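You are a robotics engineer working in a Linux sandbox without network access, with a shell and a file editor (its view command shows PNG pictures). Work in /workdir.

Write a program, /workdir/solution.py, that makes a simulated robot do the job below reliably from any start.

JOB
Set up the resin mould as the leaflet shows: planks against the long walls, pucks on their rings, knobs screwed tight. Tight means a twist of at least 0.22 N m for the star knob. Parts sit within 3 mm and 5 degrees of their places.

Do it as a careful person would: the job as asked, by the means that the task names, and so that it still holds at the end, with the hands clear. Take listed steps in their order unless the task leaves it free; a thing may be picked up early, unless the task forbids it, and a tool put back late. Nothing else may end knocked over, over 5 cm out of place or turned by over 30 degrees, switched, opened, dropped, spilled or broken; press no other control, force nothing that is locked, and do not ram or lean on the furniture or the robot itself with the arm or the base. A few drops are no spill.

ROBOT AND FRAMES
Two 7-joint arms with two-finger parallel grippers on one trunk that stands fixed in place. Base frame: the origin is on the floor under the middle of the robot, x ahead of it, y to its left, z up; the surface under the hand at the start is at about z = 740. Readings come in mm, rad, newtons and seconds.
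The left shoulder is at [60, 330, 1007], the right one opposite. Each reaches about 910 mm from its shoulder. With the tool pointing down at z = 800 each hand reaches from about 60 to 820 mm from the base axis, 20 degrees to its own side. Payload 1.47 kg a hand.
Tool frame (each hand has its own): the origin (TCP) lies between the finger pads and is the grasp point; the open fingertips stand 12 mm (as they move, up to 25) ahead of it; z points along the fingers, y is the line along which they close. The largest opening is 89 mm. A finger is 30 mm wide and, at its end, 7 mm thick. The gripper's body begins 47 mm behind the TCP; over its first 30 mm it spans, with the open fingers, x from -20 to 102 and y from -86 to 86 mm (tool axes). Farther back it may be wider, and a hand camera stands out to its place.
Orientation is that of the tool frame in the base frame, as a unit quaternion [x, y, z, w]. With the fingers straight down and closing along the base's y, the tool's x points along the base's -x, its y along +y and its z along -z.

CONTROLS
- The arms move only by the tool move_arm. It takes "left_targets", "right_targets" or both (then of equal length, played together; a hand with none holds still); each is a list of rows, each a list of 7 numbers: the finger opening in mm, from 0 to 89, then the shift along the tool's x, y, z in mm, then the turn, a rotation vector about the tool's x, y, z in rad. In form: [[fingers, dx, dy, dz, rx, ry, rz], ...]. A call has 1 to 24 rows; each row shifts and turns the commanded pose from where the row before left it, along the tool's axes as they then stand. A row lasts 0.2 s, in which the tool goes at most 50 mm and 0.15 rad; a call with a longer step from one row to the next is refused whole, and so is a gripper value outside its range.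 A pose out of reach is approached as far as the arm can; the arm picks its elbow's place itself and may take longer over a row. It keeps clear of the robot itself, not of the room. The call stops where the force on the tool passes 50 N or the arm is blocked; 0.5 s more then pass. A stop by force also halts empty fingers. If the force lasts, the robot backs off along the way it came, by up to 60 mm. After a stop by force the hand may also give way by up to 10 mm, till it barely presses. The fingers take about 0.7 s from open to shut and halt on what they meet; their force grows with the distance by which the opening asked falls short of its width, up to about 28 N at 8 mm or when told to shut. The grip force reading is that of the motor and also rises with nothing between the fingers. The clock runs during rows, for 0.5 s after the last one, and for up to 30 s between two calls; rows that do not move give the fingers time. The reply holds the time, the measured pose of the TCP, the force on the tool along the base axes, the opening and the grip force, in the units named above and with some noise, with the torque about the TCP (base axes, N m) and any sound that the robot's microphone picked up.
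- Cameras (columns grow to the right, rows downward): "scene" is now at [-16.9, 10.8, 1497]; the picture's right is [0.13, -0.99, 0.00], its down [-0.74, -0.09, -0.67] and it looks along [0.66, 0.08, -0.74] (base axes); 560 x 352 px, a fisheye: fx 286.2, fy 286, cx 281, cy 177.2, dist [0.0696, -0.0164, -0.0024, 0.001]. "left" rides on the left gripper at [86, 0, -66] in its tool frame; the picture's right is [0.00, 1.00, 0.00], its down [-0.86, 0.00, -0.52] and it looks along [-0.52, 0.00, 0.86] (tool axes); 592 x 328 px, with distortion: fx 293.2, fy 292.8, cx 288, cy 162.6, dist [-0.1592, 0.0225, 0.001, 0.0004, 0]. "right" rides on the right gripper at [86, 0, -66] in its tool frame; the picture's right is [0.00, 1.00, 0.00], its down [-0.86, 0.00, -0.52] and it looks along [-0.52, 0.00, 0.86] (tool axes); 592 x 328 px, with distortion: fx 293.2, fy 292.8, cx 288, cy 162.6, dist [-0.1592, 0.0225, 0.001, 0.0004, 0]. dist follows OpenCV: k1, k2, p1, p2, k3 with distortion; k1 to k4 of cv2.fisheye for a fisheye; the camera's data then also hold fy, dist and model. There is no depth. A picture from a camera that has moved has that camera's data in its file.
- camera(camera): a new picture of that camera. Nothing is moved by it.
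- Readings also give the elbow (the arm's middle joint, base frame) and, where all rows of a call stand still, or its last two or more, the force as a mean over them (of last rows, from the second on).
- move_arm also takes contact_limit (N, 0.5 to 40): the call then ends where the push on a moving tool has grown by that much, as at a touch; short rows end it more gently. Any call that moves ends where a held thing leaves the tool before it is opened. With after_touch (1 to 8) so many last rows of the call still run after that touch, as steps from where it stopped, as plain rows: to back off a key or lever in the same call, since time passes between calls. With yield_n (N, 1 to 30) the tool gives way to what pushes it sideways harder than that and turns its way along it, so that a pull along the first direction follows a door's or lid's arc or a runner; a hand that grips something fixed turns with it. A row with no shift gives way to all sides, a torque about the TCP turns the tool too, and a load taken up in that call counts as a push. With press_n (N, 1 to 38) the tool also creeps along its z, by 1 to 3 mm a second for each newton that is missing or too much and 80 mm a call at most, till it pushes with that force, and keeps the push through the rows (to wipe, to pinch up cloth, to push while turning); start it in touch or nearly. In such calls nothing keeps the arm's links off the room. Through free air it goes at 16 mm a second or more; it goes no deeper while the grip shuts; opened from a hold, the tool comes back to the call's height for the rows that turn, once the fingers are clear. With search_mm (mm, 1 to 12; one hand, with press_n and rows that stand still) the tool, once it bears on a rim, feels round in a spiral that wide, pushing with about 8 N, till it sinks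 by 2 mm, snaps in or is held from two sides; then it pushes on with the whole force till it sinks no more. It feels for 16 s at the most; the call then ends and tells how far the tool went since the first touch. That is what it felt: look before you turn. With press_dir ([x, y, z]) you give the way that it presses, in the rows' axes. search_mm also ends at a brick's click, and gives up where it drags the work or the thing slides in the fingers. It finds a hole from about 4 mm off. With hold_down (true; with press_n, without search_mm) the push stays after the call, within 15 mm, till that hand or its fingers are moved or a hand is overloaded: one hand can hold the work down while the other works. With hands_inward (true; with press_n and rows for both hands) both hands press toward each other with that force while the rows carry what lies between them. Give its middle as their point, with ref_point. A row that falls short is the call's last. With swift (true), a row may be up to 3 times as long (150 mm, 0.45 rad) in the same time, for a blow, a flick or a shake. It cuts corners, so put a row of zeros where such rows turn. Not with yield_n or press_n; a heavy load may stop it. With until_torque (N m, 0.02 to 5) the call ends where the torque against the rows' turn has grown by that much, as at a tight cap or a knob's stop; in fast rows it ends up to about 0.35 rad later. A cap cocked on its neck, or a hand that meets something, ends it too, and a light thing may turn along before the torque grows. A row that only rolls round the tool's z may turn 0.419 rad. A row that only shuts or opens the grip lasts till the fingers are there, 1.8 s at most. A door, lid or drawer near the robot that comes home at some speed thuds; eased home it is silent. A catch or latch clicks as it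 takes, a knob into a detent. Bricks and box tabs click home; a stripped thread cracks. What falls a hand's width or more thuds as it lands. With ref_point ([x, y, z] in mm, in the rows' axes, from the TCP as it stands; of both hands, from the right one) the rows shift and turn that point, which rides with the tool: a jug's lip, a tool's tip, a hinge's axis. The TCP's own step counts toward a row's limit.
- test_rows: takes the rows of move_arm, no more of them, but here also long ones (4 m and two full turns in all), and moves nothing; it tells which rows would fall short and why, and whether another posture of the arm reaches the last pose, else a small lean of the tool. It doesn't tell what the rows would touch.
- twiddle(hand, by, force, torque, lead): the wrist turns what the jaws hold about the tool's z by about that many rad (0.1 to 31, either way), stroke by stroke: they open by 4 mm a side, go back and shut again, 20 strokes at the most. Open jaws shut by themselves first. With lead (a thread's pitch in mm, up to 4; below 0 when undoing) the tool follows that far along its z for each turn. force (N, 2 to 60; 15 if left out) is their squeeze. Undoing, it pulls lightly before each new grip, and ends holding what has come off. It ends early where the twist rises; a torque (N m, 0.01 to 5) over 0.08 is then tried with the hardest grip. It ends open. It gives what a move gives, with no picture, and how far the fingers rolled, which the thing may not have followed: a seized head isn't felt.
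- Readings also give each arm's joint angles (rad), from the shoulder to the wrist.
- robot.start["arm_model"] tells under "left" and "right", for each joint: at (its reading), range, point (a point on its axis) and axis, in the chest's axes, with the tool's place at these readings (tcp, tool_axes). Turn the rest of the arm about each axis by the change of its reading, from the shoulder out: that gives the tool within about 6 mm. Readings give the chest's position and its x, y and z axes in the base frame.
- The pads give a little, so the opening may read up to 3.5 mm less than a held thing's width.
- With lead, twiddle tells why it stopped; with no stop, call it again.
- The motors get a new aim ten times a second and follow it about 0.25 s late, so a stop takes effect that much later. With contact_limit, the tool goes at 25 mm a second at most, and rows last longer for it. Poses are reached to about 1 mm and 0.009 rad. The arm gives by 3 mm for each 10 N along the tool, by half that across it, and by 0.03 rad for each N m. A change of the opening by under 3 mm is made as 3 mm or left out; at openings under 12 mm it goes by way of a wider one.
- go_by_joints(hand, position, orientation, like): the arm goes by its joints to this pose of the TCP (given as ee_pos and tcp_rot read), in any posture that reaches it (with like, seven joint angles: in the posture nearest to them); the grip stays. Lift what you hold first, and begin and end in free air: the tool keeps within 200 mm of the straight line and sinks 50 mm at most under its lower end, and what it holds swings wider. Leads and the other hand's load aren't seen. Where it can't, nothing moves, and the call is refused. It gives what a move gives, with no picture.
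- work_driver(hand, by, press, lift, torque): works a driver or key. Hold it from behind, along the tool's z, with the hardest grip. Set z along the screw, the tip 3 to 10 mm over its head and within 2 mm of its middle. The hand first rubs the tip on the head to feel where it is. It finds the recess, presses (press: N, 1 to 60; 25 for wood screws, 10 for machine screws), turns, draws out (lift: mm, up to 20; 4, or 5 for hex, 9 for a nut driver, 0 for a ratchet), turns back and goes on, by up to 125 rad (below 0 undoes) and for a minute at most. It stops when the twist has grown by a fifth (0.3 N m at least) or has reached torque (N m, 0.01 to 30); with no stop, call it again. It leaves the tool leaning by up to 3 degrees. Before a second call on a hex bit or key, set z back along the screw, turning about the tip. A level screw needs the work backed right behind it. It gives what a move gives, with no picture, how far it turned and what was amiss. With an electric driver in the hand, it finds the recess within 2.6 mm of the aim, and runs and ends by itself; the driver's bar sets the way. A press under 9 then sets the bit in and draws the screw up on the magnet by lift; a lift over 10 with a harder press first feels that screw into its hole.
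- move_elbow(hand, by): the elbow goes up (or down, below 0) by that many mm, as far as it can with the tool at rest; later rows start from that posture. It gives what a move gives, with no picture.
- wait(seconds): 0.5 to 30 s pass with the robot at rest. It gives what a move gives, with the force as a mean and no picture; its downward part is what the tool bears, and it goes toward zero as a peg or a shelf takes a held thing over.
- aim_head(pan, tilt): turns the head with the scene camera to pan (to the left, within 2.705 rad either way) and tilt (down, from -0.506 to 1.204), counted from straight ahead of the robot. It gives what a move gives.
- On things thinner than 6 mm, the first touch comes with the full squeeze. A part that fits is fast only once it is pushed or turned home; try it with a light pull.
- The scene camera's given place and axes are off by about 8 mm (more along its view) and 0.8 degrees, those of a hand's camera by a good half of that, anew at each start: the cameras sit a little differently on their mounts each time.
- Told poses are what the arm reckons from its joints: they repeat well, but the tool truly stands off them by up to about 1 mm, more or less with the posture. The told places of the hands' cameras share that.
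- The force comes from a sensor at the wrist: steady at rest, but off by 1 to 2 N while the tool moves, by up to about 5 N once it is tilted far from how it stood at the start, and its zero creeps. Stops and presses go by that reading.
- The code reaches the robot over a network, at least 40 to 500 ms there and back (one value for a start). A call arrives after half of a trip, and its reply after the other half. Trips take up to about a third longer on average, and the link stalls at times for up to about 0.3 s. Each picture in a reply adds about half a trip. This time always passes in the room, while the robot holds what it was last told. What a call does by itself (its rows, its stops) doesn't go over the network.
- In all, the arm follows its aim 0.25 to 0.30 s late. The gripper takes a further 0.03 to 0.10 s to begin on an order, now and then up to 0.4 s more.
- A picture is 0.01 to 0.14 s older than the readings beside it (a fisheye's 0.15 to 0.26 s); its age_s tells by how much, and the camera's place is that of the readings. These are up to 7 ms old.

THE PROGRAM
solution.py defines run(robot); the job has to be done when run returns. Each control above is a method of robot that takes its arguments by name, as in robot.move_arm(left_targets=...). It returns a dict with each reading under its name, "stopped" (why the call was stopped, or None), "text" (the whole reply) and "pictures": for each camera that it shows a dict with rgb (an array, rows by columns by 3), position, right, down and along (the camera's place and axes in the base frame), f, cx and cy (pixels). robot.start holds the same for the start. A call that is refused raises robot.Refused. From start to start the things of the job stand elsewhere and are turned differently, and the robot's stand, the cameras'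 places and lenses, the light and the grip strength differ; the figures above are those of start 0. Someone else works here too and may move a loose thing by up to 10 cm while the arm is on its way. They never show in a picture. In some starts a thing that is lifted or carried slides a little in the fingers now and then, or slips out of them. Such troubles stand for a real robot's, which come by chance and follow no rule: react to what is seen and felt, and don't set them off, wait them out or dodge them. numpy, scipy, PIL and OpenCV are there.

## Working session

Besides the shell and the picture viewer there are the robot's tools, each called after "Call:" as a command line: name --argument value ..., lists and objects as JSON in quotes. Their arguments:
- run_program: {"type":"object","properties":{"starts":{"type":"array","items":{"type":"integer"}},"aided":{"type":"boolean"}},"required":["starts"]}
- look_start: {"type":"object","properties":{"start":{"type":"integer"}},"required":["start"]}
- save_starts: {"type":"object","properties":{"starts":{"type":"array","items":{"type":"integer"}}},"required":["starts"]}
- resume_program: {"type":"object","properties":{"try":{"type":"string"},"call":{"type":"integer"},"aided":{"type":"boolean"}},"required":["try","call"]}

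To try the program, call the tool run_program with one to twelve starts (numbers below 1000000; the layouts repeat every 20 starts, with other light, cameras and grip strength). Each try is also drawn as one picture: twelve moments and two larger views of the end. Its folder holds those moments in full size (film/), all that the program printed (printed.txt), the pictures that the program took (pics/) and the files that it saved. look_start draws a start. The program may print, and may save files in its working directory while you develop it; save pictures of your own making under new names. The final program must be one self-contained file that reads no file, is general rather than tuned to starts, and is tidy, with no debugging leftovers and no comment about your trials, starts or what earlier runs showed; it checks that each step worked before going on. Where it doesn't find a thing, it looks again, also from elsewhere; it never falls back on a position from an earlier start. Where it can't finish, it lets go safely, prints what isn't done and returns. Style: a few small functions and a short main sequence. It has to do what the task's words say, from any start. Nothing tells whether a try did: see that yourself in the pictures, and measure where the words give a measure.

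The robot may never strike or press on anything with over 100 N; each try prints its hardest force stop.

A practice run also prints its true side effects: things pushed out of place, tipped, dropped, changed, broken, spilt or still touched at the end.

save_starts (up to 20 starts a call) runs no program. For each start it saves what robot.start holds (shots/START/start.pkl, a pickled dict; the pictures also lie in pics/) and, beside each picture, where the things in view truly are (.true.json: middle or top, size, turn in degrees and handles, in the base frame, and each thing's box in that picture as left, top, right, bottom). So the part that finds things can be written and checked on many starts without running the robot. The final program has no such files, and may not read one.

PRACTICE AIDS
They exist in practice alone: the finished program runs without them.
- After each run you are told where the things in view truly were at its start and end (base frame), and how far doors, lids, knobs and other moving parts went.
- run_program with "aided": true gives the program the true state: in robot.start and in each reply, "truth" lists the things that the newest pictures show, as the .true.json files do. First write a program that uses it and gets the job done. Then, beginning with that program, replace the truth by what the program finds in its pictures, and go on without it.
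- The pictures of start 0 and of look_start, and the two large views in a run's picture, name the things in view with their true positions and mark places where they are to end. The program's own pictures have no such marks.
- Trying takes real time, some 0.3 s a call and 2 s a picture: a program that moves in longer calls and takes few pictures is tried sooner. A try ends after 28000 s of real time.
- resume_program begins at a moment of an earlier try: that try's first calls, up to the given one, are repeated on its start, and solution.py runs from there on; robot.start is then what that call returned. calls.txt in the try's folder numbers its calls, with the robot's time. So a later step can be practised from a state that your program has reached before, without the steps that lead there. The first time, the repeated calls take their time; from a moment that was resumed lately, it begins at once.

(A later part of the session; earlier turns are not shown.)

View /workdir/tmp/a.png

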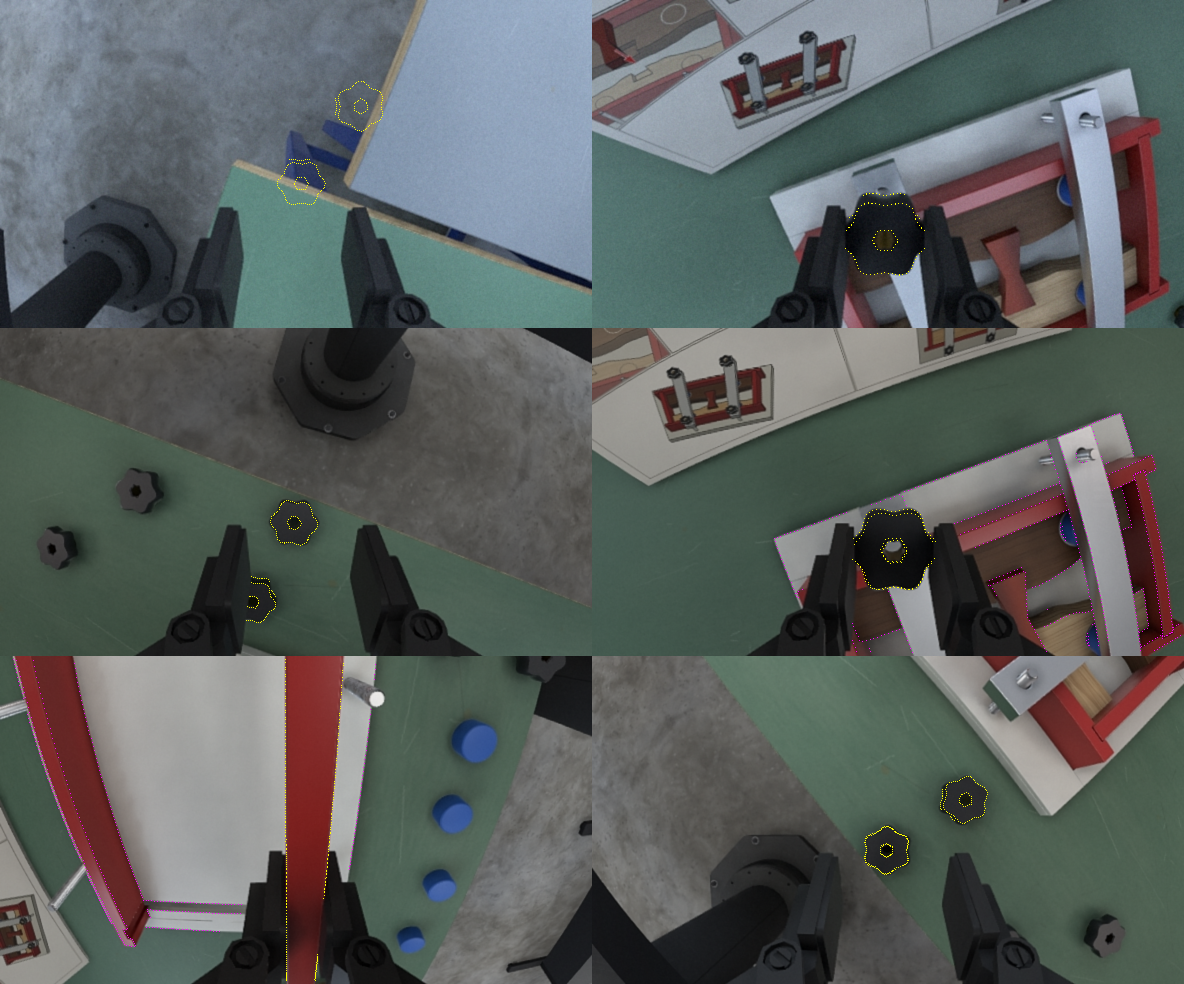

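View /workdir/tmp/b.png

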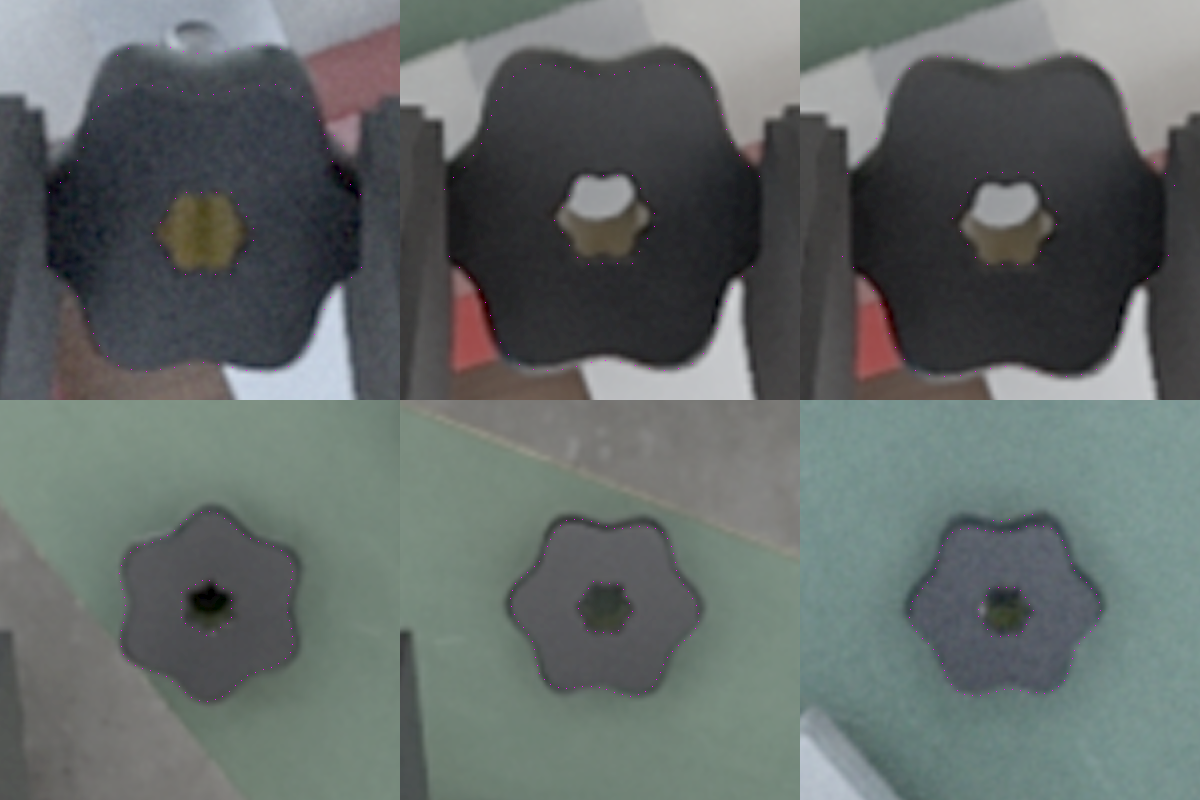

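```bash
cd /workdir; ls; wc -l dev/p*.py; cat dev/build.sh; cat dev/p1_geometry.py dev/p2_vision.py
```

```text
dev
pics
runs
shots
solution.py
start0
tmp
  185 dev/p1_geometry.py
  251 dev/p2_vision.py
   96 dev/p3_hand.py
  105 dev/p4_plan.py
  104 dev/p5_bench.py
  149 dev/p6_steps.py
   96 dev/p7_fit.py
   97 dev/p8_knobs.py
   96 dev/p9_job.py
 1179 total
#!/bin/bash
cd /workdir; cat dev/p[0-9]_*.py > solution.py
for f in "$@"; do cat dev/$f.py >> solution.py; done
python3 -m pyflakes solution.py 2>/dev/null | grep -v redefinition; python3 -c "import ast;ast.parse(open('/workdir/solution.py').read())"; wc -l solution.py
"""Sets up the resin mould: walls, planks, bow tie, pucks, clamp bars and star knobs, in the leaflet's order.

Lengths are in mm and angles in degrees. A pose is a 4x4 matrix. A part's frame lies in the middle of its
underside, x along its length. The hand's frame is the tool's, turned so that z points up to the wrist.
"""
from dataclasses import dataclass, field, replace
from functools import cached_property
from itertools import chain, islice, product

import cv2
import numpy as np
from numpy.linalg import inv, norm
from scipy import ndimage
from scipy.spatial.transform import Rotation

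TABLE = 740.0


class Trouble(Exception):
    """An attempt at a step failed."""


# ---------------------------------------------------------------- poses and boxes

def frame(x=0.0, y=0.0, z=0.0, yaw=0.0, pitch=0.0, roll=0.0):
    pose = np.eye(4)
    pose[:3, :3] = Rotation.from_euler("ZYX", [yaw, pitch, roll], degrees=True).as_matrix()
    pose[:3, 3] = x, y, z
    return pose


def numbers(pose):
    """The arguments of frame() that give this pose."""
    return np.r_[pose[:3, 3], Rotation.from_matrix(pose[:3, :3]).as_euler("ZYX", degrees=True)]


def apply(pose, points):
    return np.asarray(points, float) @ pose[:3, :3].T + pose[:3, 3]


def wrap(angle):
    return (angle + 180.0) % 360.0 - 180.0


def unit(vectors):
    return vectors / (norm(vectors, axis=-1, keepdims=True) + 1e-12)


def box(x0, x1, y0, y1, z0, z1):
    """A box, as the matrix that maps the cube from -1 to 1 onto it."""
    middle = frame((x0 + x1) / 2, (y0 + y1) / 2, (z0 + z1) / 2)
    return middle @ np.diag([abs(x1 - x0) / 2, abs(y1 - y0) / 2, abs(z1 - z0) / 2, 1])


def gap(some, others):
    """The least distance between two sets of boxes, below 0 where they overlap."""
    a, b = np.broadcast_arrays(np.array(some)[:, None], np.array(others)[None])
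    sides = np.concatenate([a[..., :3, :3], b[..., :3, :3]], -1).swapaxes(-1, -2)
    crossed = np.cross(sides[..., :3, None, :], sides[..., None, 3:, :]).reshape(*a.shape[:2], 9, 3)
    axes = unit(np.concatenate([sides, crossed + 1e-6], -2))
    apart = np.abs(axes @ (a - b)[..., :3, 3:]).sum(-1) - np.abs(axes @ sides.swapaxes(-1, -2)).sum(-1)
    return apart.max(-1).min()


def hidden(points, eye, boxes):
    """Which of the points a box hides from the eye."""
    result = np.zeros(len(points), bool)
    for to_cube in map(inv, boxes):
        start = apply(to_cube, eye)
        step = apply(to_cube, points) - start + 1e-9
        low, high = (-1 - start) / step, (1 - start) / step
        enter, leave = np.minimum(low, high).max(1), np.maximum(low, high).min(1)
        result |= (enter < leave) & (enter < 0.995) & (leave > 0)
    return result


def tip_reach(opening):
    """How far the fingertips stand ahead of the grasp point."""
    return np.sqrt(55.0 ** 2 - (opening / 2 - 9) ** 2) - 30


def hand_boxes(opening):
    """Pads, finger backs, knuckles and links, then the gripper's body and its camera."""
    pad, tip = opening / 2, -tip_reach(opening)
    finger = [(15, 0, 7, 0, 38), (12, 7, 13.5, 10, 38), (15, 0, 18, 38, 55), (9, 18, 52, 54, 95)]
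    boxes = [box(-x, x, side * (pad + y0), side * (pad + y1), tip + z0, tip + z1)
             for x, y0, y1, z0, z1 in finger for side in (1, -1)]
    return np.array(boxes + [box(-22, 32, -56, 56, 47, 80), box(-56, 40, -56, 56, 78, 250),
                             box(70, 104, -18, 18, 58, 110)])


# ---------------------------------------------------------------- the parts

def rectangle(length, width):
    return np.array([(1, -1), (1, 1), (-1, 1), (-1, -1)]) * (length / 2, width / 2)


def circle(radius, x=0.0, y=0.0, lobes=0.0):
    angle = np.linspace(0, 2 * np.pi, 48, endpoint=False)
    return (radius + lobes * np.cos(6 * angle))[:, None] * np.c_[np.cos(angle), np.sin(angle)] + (x, y)


def plank_outline(right, left):
    """The straight edge, and the live edge with its widths at even steps to the right and left of the pocket."""
    stations = np.linspace(119.3, 10.5, len(right))
    return np.vstack([[(119.3, -26)], np.c_[stations, right], [(14.7, 7.3), (-14.7, 7.3)],
                      np.c_[-stations[::-1], left], [(-119.3, -26)]])


@dataclass(eq=False)
class Kind:
    name: str
    outline: np.ndarray         # of the top face, anticlockwise
    height: float
    colour: tuple               # ranges of purple, blue and brightness against the table's green
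    turn: float = 180           # the least turn that leaves it unchanged
    foot: float = 0.0           # the height at which its sides end
    plain: bool = True          # whether its sides have the colour of its top
    holes: list = field(default_factory=list)

    @property
    def half(self):
        return self.outline.max(0)


RED = (0.58, 9), (-9, -0.15), (-9, 9)
WHITE = (0.15, 0.6), (-0.28, 0.15), (0.2, 9)
SLOT = np.array([(132.5, 6), (132.5, 2), (119.5, 2), (119.5, 6)])
GROOVE = np.array([(82.5, 144.5), (69.5, 144.5), (69.5, 132.5)])
GROOVES = np.vstack([GROOVE, GROOVE[::-1] * (-1, 1), -GROOVE, GROOVE[::-1] * (1, -1)])
RINGS = [circle(14.5, x, -6) for x in (68, -68)]
BASE = Kind("base", rectangle(240, 320), 18, WHITE, plain=False, holes=[GROOVES, rectangle(139, 239)])
LEAFLET = Kind("leaflet", rectangle(420, 30), 0, WHITE)
LONG_WALL = Kind("long wall", np.vstack([[(144, -6), (144, 6)], SLOT, SLOT[::-1] * (-1, 1), [(-144, 6), (-144, -6)]]),
                 41.3, RED, turn=360)
SHORT_WALL = Kind("short wall", rectangle(147, 12), 41.3, RED)
PALE_PLANK = Kind("pale plank", plank_outline([15, 14.3, 13.6, 15.6, 18.6, 21, 25.8, 26.2, 25.6, 26],
                                              [25.4, 24.6, 20.7, 19.2, 19.1, 18.3, 18.5, 19.3, 18.7, 19]),
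                  20, ((0.1, 0.55), (-0.9, -0.22), (0.33, 9)), turn=360, plain=False, holes=RINGS)
DARK_PLANK = Kind("dark plank", plank_outline([18.6, 19.8, 19.1, 19, 19.1, 18.6, 19.8, 21.7, 24.1, 26],
                                              [25.5, 26.4, 26, 24.5, 21.5, 17.2, 15, 13.7, 13.3, 15]),
                  20, ((0.25, 0.9), (-1.0, -0.18), (-9, 0.4)), turn=360, plain=False, holes=RINGS)
BOW_TIE = Kind("bow tie", np.array([(36, -14), (36, 14), (0, 6), (-36, 14), (-36, -14), (0, -6)]), 16,
               ((0.45, 9), (-9, -0.3), (-9, 0.5)))
PUCK = Kind("puck", circle(13.3), 17, ((-9, 9), (0.35, 9), (-9, 9)), turn=15, foot=0.8)
BAR = Kind("clamp bar", rectangle(244, 28), 14, ((0.22, 0.65), (-0.2, 0.2), (0.05, 9)), plain=False,
           holes=[circle(4.8, x) for x in (105, -105)])
KNOB = Kind("star knob", circle(15.9, lobes=-1.4), 21, ((0.15, 0.75), (-0.3, 0.3), (-9, -0.1)),
            turn=60, foot=8.0, holes=[circle(5.15)[4::8]])
WALLS, PLANKS = (LONG_WALL, SHORT_WALL), (PALE_PLANK, DARK_PLANK)
FALLEN = {wall: [Kind("lying " + wall.name, rectangle(2 * wall.half[0], 41.5), 11.5, RED)] for wall in WALLS}
STUDS = [(x, y) for x in (105, -105) for y in (68, -68)]
STUD_TOP = 81.0


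@dataclass(eq=False)
class Part:
    kind: Kind
    pose: np.ndarray
    score: float = 1.0                              # how well the pictures showed it
    fitted: list = field(default_factory=list)      # parts that sit in it, with poses in its frame

    def is_a(self, kind):
        return self.kind is kind or self.kind in FALLEN.get(kind, [])

    def members(self):
        return [self] + [Part(part.kind, self.pose @ part.pose) for part in self.fitted]

    def area(self, margin=0.0):
        """The corners of its place on the table."""
        return apply(self.pose, np.c_[rectangle(*2 * (self.kind.half + margin)), np.zeros(4)])[:, :2]

    def boxes(self):
        x, y = self.kind.half
        if self.kind is LEAFLET:
            facing = frame(yaw=0 if self.pose[:2, 1] @ self.pose[:2, 3] > 0 else 180)
            return [self.pose @ facing @ frame(0, -y, 0, roll=-22) @ box(-x, x, 0, 6, 0, 300)]
        boxes = [box(-x, x, -y, y, 0, self.kind.height)]
        if self.kind is BASE:
            boxes += [box(x - 4, x + 4, y - 4, y + 4, 0, STUD_TOP) for x, y in STUDS]
        return list(self.pose @ np.array(boxes + boxes_of(self.fitted)))


def boxes_of(parts):
    return [b for part in parts for b in part.boxes()]


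# ---------------------------------------------------------------- seeing

ON_TABLE = np.array([4, 4, 0, 2.5, 0, 0])       # how far a first guess at a pose may be off, in frame()'s terms
MOUNT = np.array([4, 4, 4, 0.6, 0.6, 0.6])


def camera_pose(data):
    pose = frame(*data["position"])
    pose[:3, :3] = Rotation.from_matrix(np.c_[data["right"], data["down"], data["along"]]).as_matrix()
    return pose


def sample(image, pixels):
    pixels = pixels.astype(np.float32)
    return cv2.remap(image, pixels[..., 0], pixels[..., 1], cv2.INTER_CUBIC, borderMode=cv2.BORDER_REPLICATE)


class Picture:
    def __init__(self, data, pose, hand=None, opening=0.0):
        self.data, self.pose, self.hand = data, pose, hand
        self.rgb = data["rgb"].astype(np.float32)
        self.light = 330 * (self.rgb / 255) ** 1.5
        self.fingers = [] if hand is None else list(hand @ hand_boxes(opening)[:8])

    def project(self, points, shift=np.eye(4)):
        """The pixels of points, with the camera shifted on its mount."""
        local, k = apply(inv(self.pose @ shift), points), self.data["dist"]
        flat = local[..., :2] / np.maximum(local[..., 2:], 1e-3)
        r2 = np.clip((flat ** 2).sum(-1, keepdims=True), 1e-12, 100)
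        if self.data["model"] == "fisheye":
            angle = np.arctan(np.sqrt(r2))
            flat = flat * angle * np.polyval([*k[::-1], 1], angle ** 2) / np.sqrt(r2)
        else:
            skew = np.array([k[3], k[2]])
            flat = flat * (np.polyval([k[4], k[1], k[0], 1], r2) + 2 * (flat @ skew)[..., None]) + r2 * skew
        return flat * (self.data["f"], self.data["fy"]) + (self.data["cx"], self.data["cy"])

    def sees(self, points, boxes=()):
        pixels = self.project(points)
        seen = ((pixels > 3) & (pixels < np.array(self.rgb.shape[1::-1]) - 4)).all(1)
        seen[seen] = ~hidden(points[seen], self.pose[:3, 3], self.fingers + list(boxes))
        return seen

    @cached_property
    def green(self):
        red, green, blue = cv2.split(cv2.blur(self.rgb, (3, 3)))
        return (red * blue < 0.84 * green ** 2) & (green > red) & (green > 0.88 * blue) & (green > 35)

    @cached_property
    def colours(self):
        """How much more purple, blue and bright each pixel is than the table's green around it."""
        logs = np.log(cv2.GaussianBlur(self.rgb, (0, 0), 0.6) + 2)
        sums = np.dstack([logs, np.ones(logs.shape[:2])]) * self.green[..., None]
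        sums = cv2.GaussianBlur(sums, (0, 0), 40) + 0.02 * sums.mean((0, 1)) + 1e-9
        return (logs - sums[..., :3] / sums[..., 3:]) @ np.array([(1, -2, 1), (-1, 0, 1), (1 / 3, 1 / 3, 1 / 3)]).T

    def shows(self, kind, points):
        """How well the picture has the kind's colour at these points, from 0 to 1."""
        low, high = np.array(kind.colour).T
        match = np.clip(0.5 + np.minimum(self.colours - low, high - self.colours).min(2) / 0.1, 0, 1)
        return ndimage.map_coordinates(match, self.project(points).T[::-1], order=1)

    def edge_profiles(self, pixels, normals, reach):
        """The strength of edges across each pixel, at half-pixel steps up to reach on either side."""
        across = np.arange(-reach - 0.5, reach + 0.6, 0.5)[:, None] * normals[:, None]
        along = normals[:, None, ::-1] * (1, -1)
        strip = sum(sample(self.light, pixels[:, None] + across + step * along) for step in (-1.2, 0, 1.2)) / 3
        return norm(strip[:, 2:] - strip[:, :-2], axis=2)


def rim(outline, spacing):
    """Evenly spread points on an outline and its directions there."""
    corners = np.vstack([outline, outline[:1]])
    lengths = np.r_[0, np.cumsum(norm(np.diff(corners, axis=0), axis=1))]
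    count = round(lengths[-1] / spacing)
    stations = (np.arange(count) + 0.5) * lengths[-1] / count
    side = np.searchsorted(lengths, stations) - 1
    directions = unit(corners[side + 1] - corners[side])
    return corners[side] + (stations - lengths[side])[:, None] * directions, directions


def visible_edges(picture, part, boxes):
    """Points on the part's edges that the picture should show and their directions, in the part's frame."""
    points, directions, spacing = [], [], 3.0 if part.kind.half[1] > 100 else 1.5
    for kind, pose in [(part.kind, np.eye(4))] + [(other.kind, other.pose) for other in part.fitted]:
        eye = apply(inv(part.pose @ pose), picture.pose[:3, 3])
        for outline, z in [(kind.outline, kind.foot)] + [(o, kind.height) for o in [kind.outline] + kind.holes]:
            at, along = rim(outline, spacing)
            shown = (((eye[:2] - at) * along[:, ::-1] * (1, -1)).sum(1) > 0.15 * eye[2]) | (z == kind.height)
            points.append(apply(pose, np.c_[at, np.full(len(at), z)])[shown])
            directions.append(along[shown] @ pose[:3, :2].T)
    points, directions = np.vstack(points), np.vstack(directions)
    seen = picture.sees(apply(part.pose, points), boxes)
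    return points[seen], directions[seen]


def edge_evidence(picture, part, state, boxes, reach):
    """For points on a part's edges: the edge profile across each, by how many pixels each entry of the state
    shifts it, and whether it runs along the part."""
    def pixels(state, points):
        return picture.project(apply(part.pose @ frame(*state[:6]), points), frame(*state[6:]))

    points, directions = visible_edges(picture, replace(part, pose=part.pose @ frame(*state[:6])), boxes)
    at = pixels(state, points)
    normals = unit(pixels(state, points + 0.1 * directions) - at)[:, ::-1] * (1, -1)
    slopes = [((pixels(state + 0.01 * step, points) - at) * normals).sum(1) / 0.01 for step in np.eye(12)]
    profiles = picture.edge_profiles(at, normals, reach) if len(at) else np.zeros((0, 4 * reach + 1))
    return profiles, np.array(slopes).T, np.abs(directions[:, 0]) > 0.7


def best_guess(profiles, slopes, weights, spread):
    """The state that lays most model edges on edges of the picture, by a narrowing random search."""
    random, best = np.random.default_rng(0), np.zeros(12)
    rows, middle = random.choice(len(profiles), 300, p=weights), profiles.shape[1] // 2
    for scale in (1.3, 0.7, 0.35, 0.18, 0.08):
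        smooth = ndimage.gaussian_filter1d(profiles / (profiles + 20), 0.5 + 3 * scale, axis=1)
        smooth[:, [0, -1]] = 0
        guesses = best + random.normal(size=(2500, 12)) * spread * scale
        columns = np.clip(np.rint(2 * guesses @ slopes[rows].T).astype(int) + middle, 0, 2 * middle)
        best = guesses[(smooth[rows, columns].mean(1) - 0.002 * ((guesses / spread) ** 2).sum(1)).argmax()]
    return best


def align(pictures, part, spread, boxes=(), mount=np.zeros(6)):
    """Fits a part's edges to pictures. Gives its pose, the share of its edges found and the camera's shift."""
    state, spread, share = np.zeros(12), np.r_[spread, mount] + 1e-4, 0.0
    for reach in (40, 3, 2, 2, 2):
        evidence = [edge_evidence(picture, part, state, boxes, reach) for picture in pictures]
        profiles, slopes, lengthwise = map(np.concatenate, zip(*evidence))
        if len(profiles) < 15:
            return part.pose, 0.0, np.eye(4)
        votes = 1 / (np.where(lengthwise, lengthwise.sum(), (~lengthwise).sum()) + 20)
        if reach == 40:
            state = best_guess(profiles, slopes, votes / votes.sum(), spread)
            continue
        peak = profiles[:, 1:-1].argmax(1) + 1
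        before, top, after = (profiles[np.arange(len(peak)), peak + i] for i in (-1, 0, 1))
        offset = (peak + 0.5 * (before - after) / np.minimum(before - 2 * top + after, -1e-6)) / 2 - reach
        sharp = (top >= np.maximum(before, after)) & (top > 5)
        offset, change = np.where(sharp, offset, 0), np.zeros(12)
        trust = 60 * len(pictures) * votes * sharp * top / (top + 20)
        for _ in range(5):
            weight = trust / (1 + ((offset - slopes @ change) / (0.2 * reach)) ** 2)
            change = np.linalg.solve(slopes.T * weight @ slopes + np.diag(spread ** -2),
                                     slopes.T * weight @ offset - state / spread ** 2)
        state = state + change
        share = np.average(sharp & (np.abs(offset - slopes @ change) < 1.0), weights=votes)
    return part.pose @ frame(*state[:6]), share, frame(*state[6:])


def colour_fit(pictures, part, boxes):
    """How much better the pictures show a part's colour on its top than around it, 1 at best."""
    on, around = [], []
    for picture, member in product(pictures, part.members()):
        points, directions = rim(member.kind.outline, 4.0)
        for shown, offset, z in (on, -3, member.kind.height + 0.5), (around, 5, 1):
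            probes = np.c_[points + offset * directions[:, ::-1] * (1, -1), np.full(len(points), z)]
            probes = apply(member.pose, probes)
            shown.extend(picture.shows(member.kind, probes[picture.sees(probes, boxes + part.boxes())]))
    return sum(on) / (len(on) + 1) - sum(around) / (len(around) + 1)


def refine(pictures, part, boxes):
    """Fits a resting part to pictures, either way round. Gives it anew, with a score for the fit."""
    spread = ON_TABLE * (1.3, 1.3, 0, max(1, 150 / part.kind.half[0]), 0, 0)
    fits = [align(pictures, Part(part.kind, part.pose @ frame(yaw=turn)), spread, boxes)
            for turn in ((0, 180) if part.kind.turn == 360 else (0,))]
    pose, share, _ = max(fits, key=lambda fit: fit[1])
    return Part(part.kind, pose, score=(share + colour_fit(pictures, Part(part.kind, pose), boxes)) / 2)


def table_outline(picture):
    """The corners of the green table top."""
    green = ndimage.binary_opening(picture.green, iterations=2)
    _, labels, stats, _ = cv2.connectedComponentsWithStats(green.astype(np.uint8))
    green &= stats[labels, cv2.CC_STAT_AREA] > 500
    cells = np.mgrid[0:1400:5, -1200:1200:5, TABLE:TABLE + 1].reshape(3, -1).T
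    cells = cells[picture.sees(cells)]
    column, row = np.rint(picture.project(cells)).astype(int).T
    if green[row, column].sum() < 1000:
        raise Trouble("the table is not in sight")
    return cv2.convexHull(cells[green[row, column], :2].astype(np.float32))[:, 0]


class Finder:
    """Lays pictures onto a grid on the table and finds parts there by their colour and outline."""

    def __init__(self, pictures, area, known=(), boxes=(), level=TABLE):
        self.pictures, self.step = pictures, 3.0 if pictures[0].hand is None else 2.0
        corner = area.min(0) - 240
        grid = np.zeros(((area.max(0) + 240 - corner) / self.step).astype(int), np.uint8)
        cv2.fillConvexPoly(grid, ((area - corner) / self.step)[:, ::-1].astype(np.int32), 1)
        self.shape, self.index = grid.shape, np.flatnonzero(grid)
        self.cells = np.c_[np.argwhere(grid) * self.step + corner, np.full(len(self.index), level)]
        self.free = np.ones(len(self.cells), bool)
        self.seen = [picture.sees(self.cells + (0, 0, 15), boxes) for picture in pictures]
        for part in known:
            self.strike_out(part)

    def strike_out(self, part):
        self.free &= (np.abs(apply(inv(part.pose), self.cells)[:, :2]) > part.kind.half + 3).any(1)
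        if part.kind in (BASE, LEAFLET) and self.pictures[0].hand is None:
            self.free &= ~hidden(self.cells, self.pictures[0].pose[:3, 3], part.boxes())

    def template(self, kind, yaws):
        """The grid steps to probes inside and outside the outline at each turn, and the probes' weights."""
        points, directions = rim(kind.outline, max(4.0, kind.half[0] / 20))
        outward = directions[:, ::-1] * (1, -1)
        weights = 1 + np.abs(outward[:, 0]) * (kind.half[0] / kind.half[1] - 1) / 4
        depth = np.resize([4, max(4, kind.half.min() / 8)], len(points))[:, None] * outward
        probes = np.vstack([points - depth, points + 1.5 * depth]) / self.step
        steps = [np.rint(probes @ frame(yaw=yaw)[:2, :2].T).astype(int) @ (self.shape[1], 1) for yaw in yaws]
        return steps, np.r_[weights, -0.6 * weights] / weights.sum()

    def find(self, kind, count, yaws=()):
        levels, match = np.linspace(kind.foot, kind.height, 3) if kind.plain else [kind.height], 0.0045
        for picture, seen in zip(self.pictures, self.seen):
            match += seen * np.min([picture.shows(kind, self.cells + (0, 0, z)) for z in levels], axis=0)
        match /= sum(self.seen) + 0.01
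        grid, found = np.full(np.prod(self.shape), 0.3, np.float32), []
        yaws = yaws or np.arange(0, kind.turn, min(260 / kind.half[0], 15))
        steps, weights = self.template(kind, yaws)
        while len(found) < count and (match * self.free > 0.5).any():
            grid[self.index] = np.where(self.free, match, 0.3)
            starts = np.flatnonzero(match * self.free > 0.5)
            starts = np.random.default_rng(0).permutation(starts)[:2500]
            scores = np.array([grid[self.index[starts, None] + step] @ weights for step in steps])
            if scores.max() < 0.45:
                break
            yaw, start = np.unravel_index(scores.argmax(), scores.shape)
            found.append(Part(kind, frame(*self.cells[starts[start]], yaws[yaw]), score=scores.max()))
            self.strike_out(found[-1])
        return found


def fit_mount(pictures, base, mount):
    """Fits the base and a hand camera's mount to its pictures. Gives the share of edges found and both poses."""
    def remount(mount):
        for picture in pictures:
            picture.pose = picture.hand @ mount
        return mount

    remount(mount)
    found = Finder(pictures, base.area(55)).find(BASE, 1, [numbers(base.pose)[3]])
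    pose, outline = (found + [base])[0].pose, replace(BASE, holes=[])
    for kind, spread in (outline, 1), (outline, 0.6), (BASE, 0.4), (BASE, 0.4):
        pose, share, shift = align(pictures, Part(kind, pose), ON_TABLE * (spread, spread, 0, 0.4, 0, 0), mount=MOUNT)
        mount = remount(mount @ shift)
    return share, pose, mount
```

```bash
cd /workdir; cat dev/p3_hand.py dev/p4_plan.py
```

```text
# ---------------------------------------------------------------- the arms

FLIP = np.diag([1.0, -1.0, -1.0, 1.0])
ELBOW_UP = [-0.6, -0.5, 0.0, 2.4, 0.0, 1.25, 0.0]       # the joints of either arm at rest


class Hand:
    """One arm with its gripper and camera."""

    def __init__(self, robot, side):
        self.robot, self.side, self.sign = robot, side, 1 if side == "left" else -1
        self.shoulder = np.add(robot.start["chest position"], robot.start["arm_model"][side]["point"][0])
        self.read(robot.start)
        self.grip, self.way = 89.0, None        # the opening asked for, and the plan for the part that it holds
        self.given_mount = inv(self.pose) @ camera_pose(robot.start["pictures"][side])
        self.mount = self.given_mount

    def read(self, reply):
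        tool = frame(*reply[self.side + "_ee_pos"])
        tool[:3, :3] = Rotation.from_quat(reply[self.side + "_tcp_rot"]).as_matrix()
        self.pose = tool @ FLIP
        self.joints = np.array(reply[self.side + "_joint angles"])
        self.opening = reply[self.side + "_opening"]
        self.force = np.array(reply[self.side + "_ft_force"])
        self.torque = np.array(reply[self.side + "_torque"])
        return reply["stopped"]

    def bearing(self, pose):
        x, y = pose[:2, 3] - self.shoulder[:2]
        return np.degrees(np.arctan2(y, x))

    def twist(self, pose):
        """The turn of the last joint: 0 with the camera pointing away from the shoulder."""
        return wrap(np.degrees(np.arctan2(pose[1, 0], pose[0, 0])) - self.bearing(pose))

    def slack(self, pose):
        """How far a pose lies within the arm's stretch and the wrist's ranges, below 0 if it is out of reach."""
        up = pose[:3, 2]
        wrist = pose[:3, 3] + 247 * up - self.shoulder
        wrist -= 76 * unit(wrist - up * (wrist @ up))
        span, out = norm(wrist), unit(wrist * (1, 1, 0))
        spread = np.arccos(np.clip((351 ** 2 + span ** 2 - 298 ** 2) / (2 * 351 * span), -1, 1))
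        bend = np.degrees(np.arctan2(up[2], -up @ out) + np.arcsin(wrist[2] / span) - spread) - 12.7
        return min(643 - span, span - 200, 2 * (bend - 12), 2 * (162 - abs(self.twist(pose))))

    def follow(self, poses, grips=None, **options):
        """Passes through the poses, one a row, and tells why it stopped early."""
        rows = []
        for before, after, grip in zip([self.pose] + poses, poses, grips or [self.grip] * len(poses)):
            step = FLIP @ inv(before) @ after @ FLIP
            rows.append(np.r_[grip, step[:3, 3], Rotation.from_matrix(step[:3, :3]).as_rotvec()].tolist())
        for first in range(0, len(rows), 24):
            stopped = self.read(self.robot.move_arm(**{self.side + "_targets": rows[first:first + 24]}, **options))
            if stopped:
                return stopped
        return None

    def path(self, start, end, step=40.0, turn=7.5):
        """Poses on the straight way between two, turning the way round that the last joint allows."""
        twist = self.twist(start)
        if start is self.pose:
            last = np.degrees(self.joints[6]) * self.sign
            twist = last + wrap(twist - last)
        change = numbers(end) - numbers(start)
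        change[3] = self.twist(end) + self.bearing(end) - twist - self.bearing(start)
        count = int(max(norm(change[:3]) / step, norm(change[3:]) / turn)) + 1
        return [frame(*numbers(start) + change * (i + 1) / count) for i in range(count)]

    def move(self, pose, step=40.0, turn=7.5, **options):
        return self.follow(self.path(self.pose, pose, step, turn), **options)

    def shift(self, x=0.0, y=0.0, z=0.0, **options):
        return self.move(frame(x, y, z) @ self.pose, **options)

    def straighten(self, rest):
        """Brings the elbow back over the line from shoulder to hand, where the arm reaches best."""
        if np.abs(self.joints - ELBOW_UP).max() > 0.6:
            turn = Rotation.from_matrix((rest @ FLIP)[:3, :3]).as_quat()
            self.read(self.robot.go_by_joints(hand=self.side, position=rest[:3, 3].tolist(),
                                              orientation=turn.tolist(), like=ELBOW_UP))

    def set_fingers(self, opening):
        self.grip = float(opening)
        self.follow([self.pose])

    def boxes(self):
        return list(self.pose @ hand_boxes(self.opening))

    def look(self):
        self.read(self.robot.wait(seconds=0.5))
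        data = self.robot.camera(camera=self.side)["pictures"][self.side]
        pose = self.pose.copy()
        pose[:3, :3] = (camera_pose(data) @ inv(self.given_mount))[:3, :3]
        return Picture(data, pose @ self.mount, pose, self.opening)


# ---------------------------------------------------------------- choosing a grasp

# For each kind: how high above its underside the fingers may end, and how far from its middle they may hold it.
HOLDS = {LONG_WALL: ((14, 24), (0, 45, 92)), SHORT_WALL: ((12, 22), (8, 25)), PALE_PLANK: ((3,), (0,)),
         DARK_PLANK: ((3,), (0,)), BOW_TIE: ((2.5,), (0,)), PUCK: ((2.5,), (0,)), BAR: ((2,), (32,)),
         KNOB: ((6,), (0,)), FALLEN[LONG_WALL][0]: ((2,), (-30, -55)), FALLEN[SHORT_WALL][0]: ((2,), (-45,))}
TILTS = 0, 10, 20, 30, 40
CARRY = 97.0                # the height over the table at which a carried part clears the studs


@dataclass
class Plan:
    cost: float
    hand: Hand
    part: Part
    grasp: np.ndarray       # the hand's pose in the part's frame
    opening: float
    start: np.ndarray       # the part's pose before and after, in the turn that suits the grasp
    goal: np.ndarray
    final: bool = True


def width(kind):
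    return {BOW_TIE: 19, PUCK: 28, KNOB: 32}.get(kind, 2 * kind.half[1])


def grasps(kind):
    """Poses of the hand on a part, each with a cost; a tilted hand reaches farther."""
    floors, offsets = HOLDS[kind]
    for flip, floor, offset, tilt in product((0, 180) if kind.turn == 360 else (0,), floors, offsets, TILTS):
        middle, angle = (floor + kind.height) / 2, np.radians(tilt)
        to_tip = (middle - floor - 15 * np.sin(angle)) / np.cos(angle)
        grasp = frame(yaw=flip) @ frame(offset, 0, middle, pitch=-tilt) @ frame(z=tip_reach(width(kind)) - to_tip)
        if to_tip > -3:
            yield tilt / 10 + 0.5 * floors.index(floor) + 2 * offsets.index(offset), grasp


def raised(pose, height):
    return frame(z=height) @ pose


def leaned(pose, angle, pivot):
    """A wall's pose when it leans to one side about a line at this height."""
    return pose @ frame(z=pivot + abs(angle) / 10, roll=angle) @ frame(z=-pivot)


def hover(pose, grasp):
    """The hand's pose when it carries a part over this pose."""
    return raised(pose, max(TABLE + CARRY - pose[2, 3], 42)) @ grasp


def best_turn(hand, kind, pose, grasp, opening, obstacles, sweep=0):
    """Of the poses that are alike for this kind, the one in which the hand is most at ease, with its cost."""
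    options = [(np.inf, pose)]
    for turn in np.arange(0, 360, kind.turn):
        turned = pose @ frame(yaw=turn)
        at = turned @ grasp
        swung = [turned @ frame(yaw=yaw) @ grasp for yaw in {-sweep, sweep}]
        slack = min(map(hand.slack, swung + [hover(turned, grasp)]))
        if slack > 4:
            room = gap(at @ hand_boxes(opening), obstacles)
            cost = max(0, 35 - slack) / 4 + max(0, 6 - room) ** 2 / 3 + (abs(hand.twist(at)) / 110) ** 2
            options.append((cost if room > -3 else np.inf, turned))
    return min(options, key=lambda option: option[0])


def plan(hands, part, goals, obstacles):
    """The cheapest way to take a part to one of the goals in one grasp, or None.  Each goal comes with a cost."""
    kind, plans = part.kind, []
    takes = [(12, 0, 0), (7, 0, 1.5)] + ([(14, 9, 12), (14, -9, 12)] if kind in WALLS else [])
    for hand, (cost, grasp), (extra, goal) in product(hands, grasps(kind), goals):
        sweep = 36 if kind is KNOB and goal[2, 3] > TABLE + 30 else 0
        put, end = best_turn(hand, kind, goal, grasp, width(kind) + 7, obstacles, sweep)
        for margin, lean, penalty in takes if put < np.inf else ():
            take, start = best_turn(hand, kind, leaned(part.pose, lean, 28), grasp, width(kind) + margin, obstacles)
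            total = cost + put + take + penalty + extra + max(0, -hand.sign * part.pose[1, 3]) / 100
            plans.append(Plan(total, hand, part, grasp, width(kind) + margin, start, end))
    return min((p for p in plans if p.cost < np.inf), key=lambda p: p.cost, default=None)


def resting_places(kind, base, table, obstacles, in_base=True):
    """Free places for a part on the base's floor and on the table, the handiest first."""
    on_base = [base.pose @ frame(x, 0, 18, yaw) for x in (-25, 25) for yaw in (90, -90)]
    on_table = [base.pose @ frame(x, y, 0, yaw) for x in range(-260, 100, 60) for y in range(-480, 481, 60)
                for yaw in range(0, 360, 45) if yaw < max(kind.turn, 45)]
    on_table.sort(key=lambda pose: norm(pose[:2, 3] - (350, base.pose[1, 3])))
    for pose in (on_base if in_base and kind in WALLS else []) + on_table:
        if min(cv2.pointPolygonTest(table, tuple(corner), True) for corner in Part(kind, pose).area()) > 30:
            if gap(Part(kind, raised(pose, 13 * (pose[2, 3] > TABLE + 1))).boxes(), obstacles) > 12:
                yield pose


def plan_with_rest(hands, part, goals, obstacles, places):
    """The first leg of the cheapest way to a goal that sets the part down once and grasps it anew."""
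    options = []
    for place in islice(places, 80):
        first = plan(hands, part, [(0, place)], obstacles)
        second = first and plan(hands, Part(part.kind, place), goals, obstacles)
        if second:
            options.append(replace(first, cost=first.cost + second.cost, final=False))
        if len(options) == 6:
            break
    return min(options, key=lambda p: p.cost, default=None)
```

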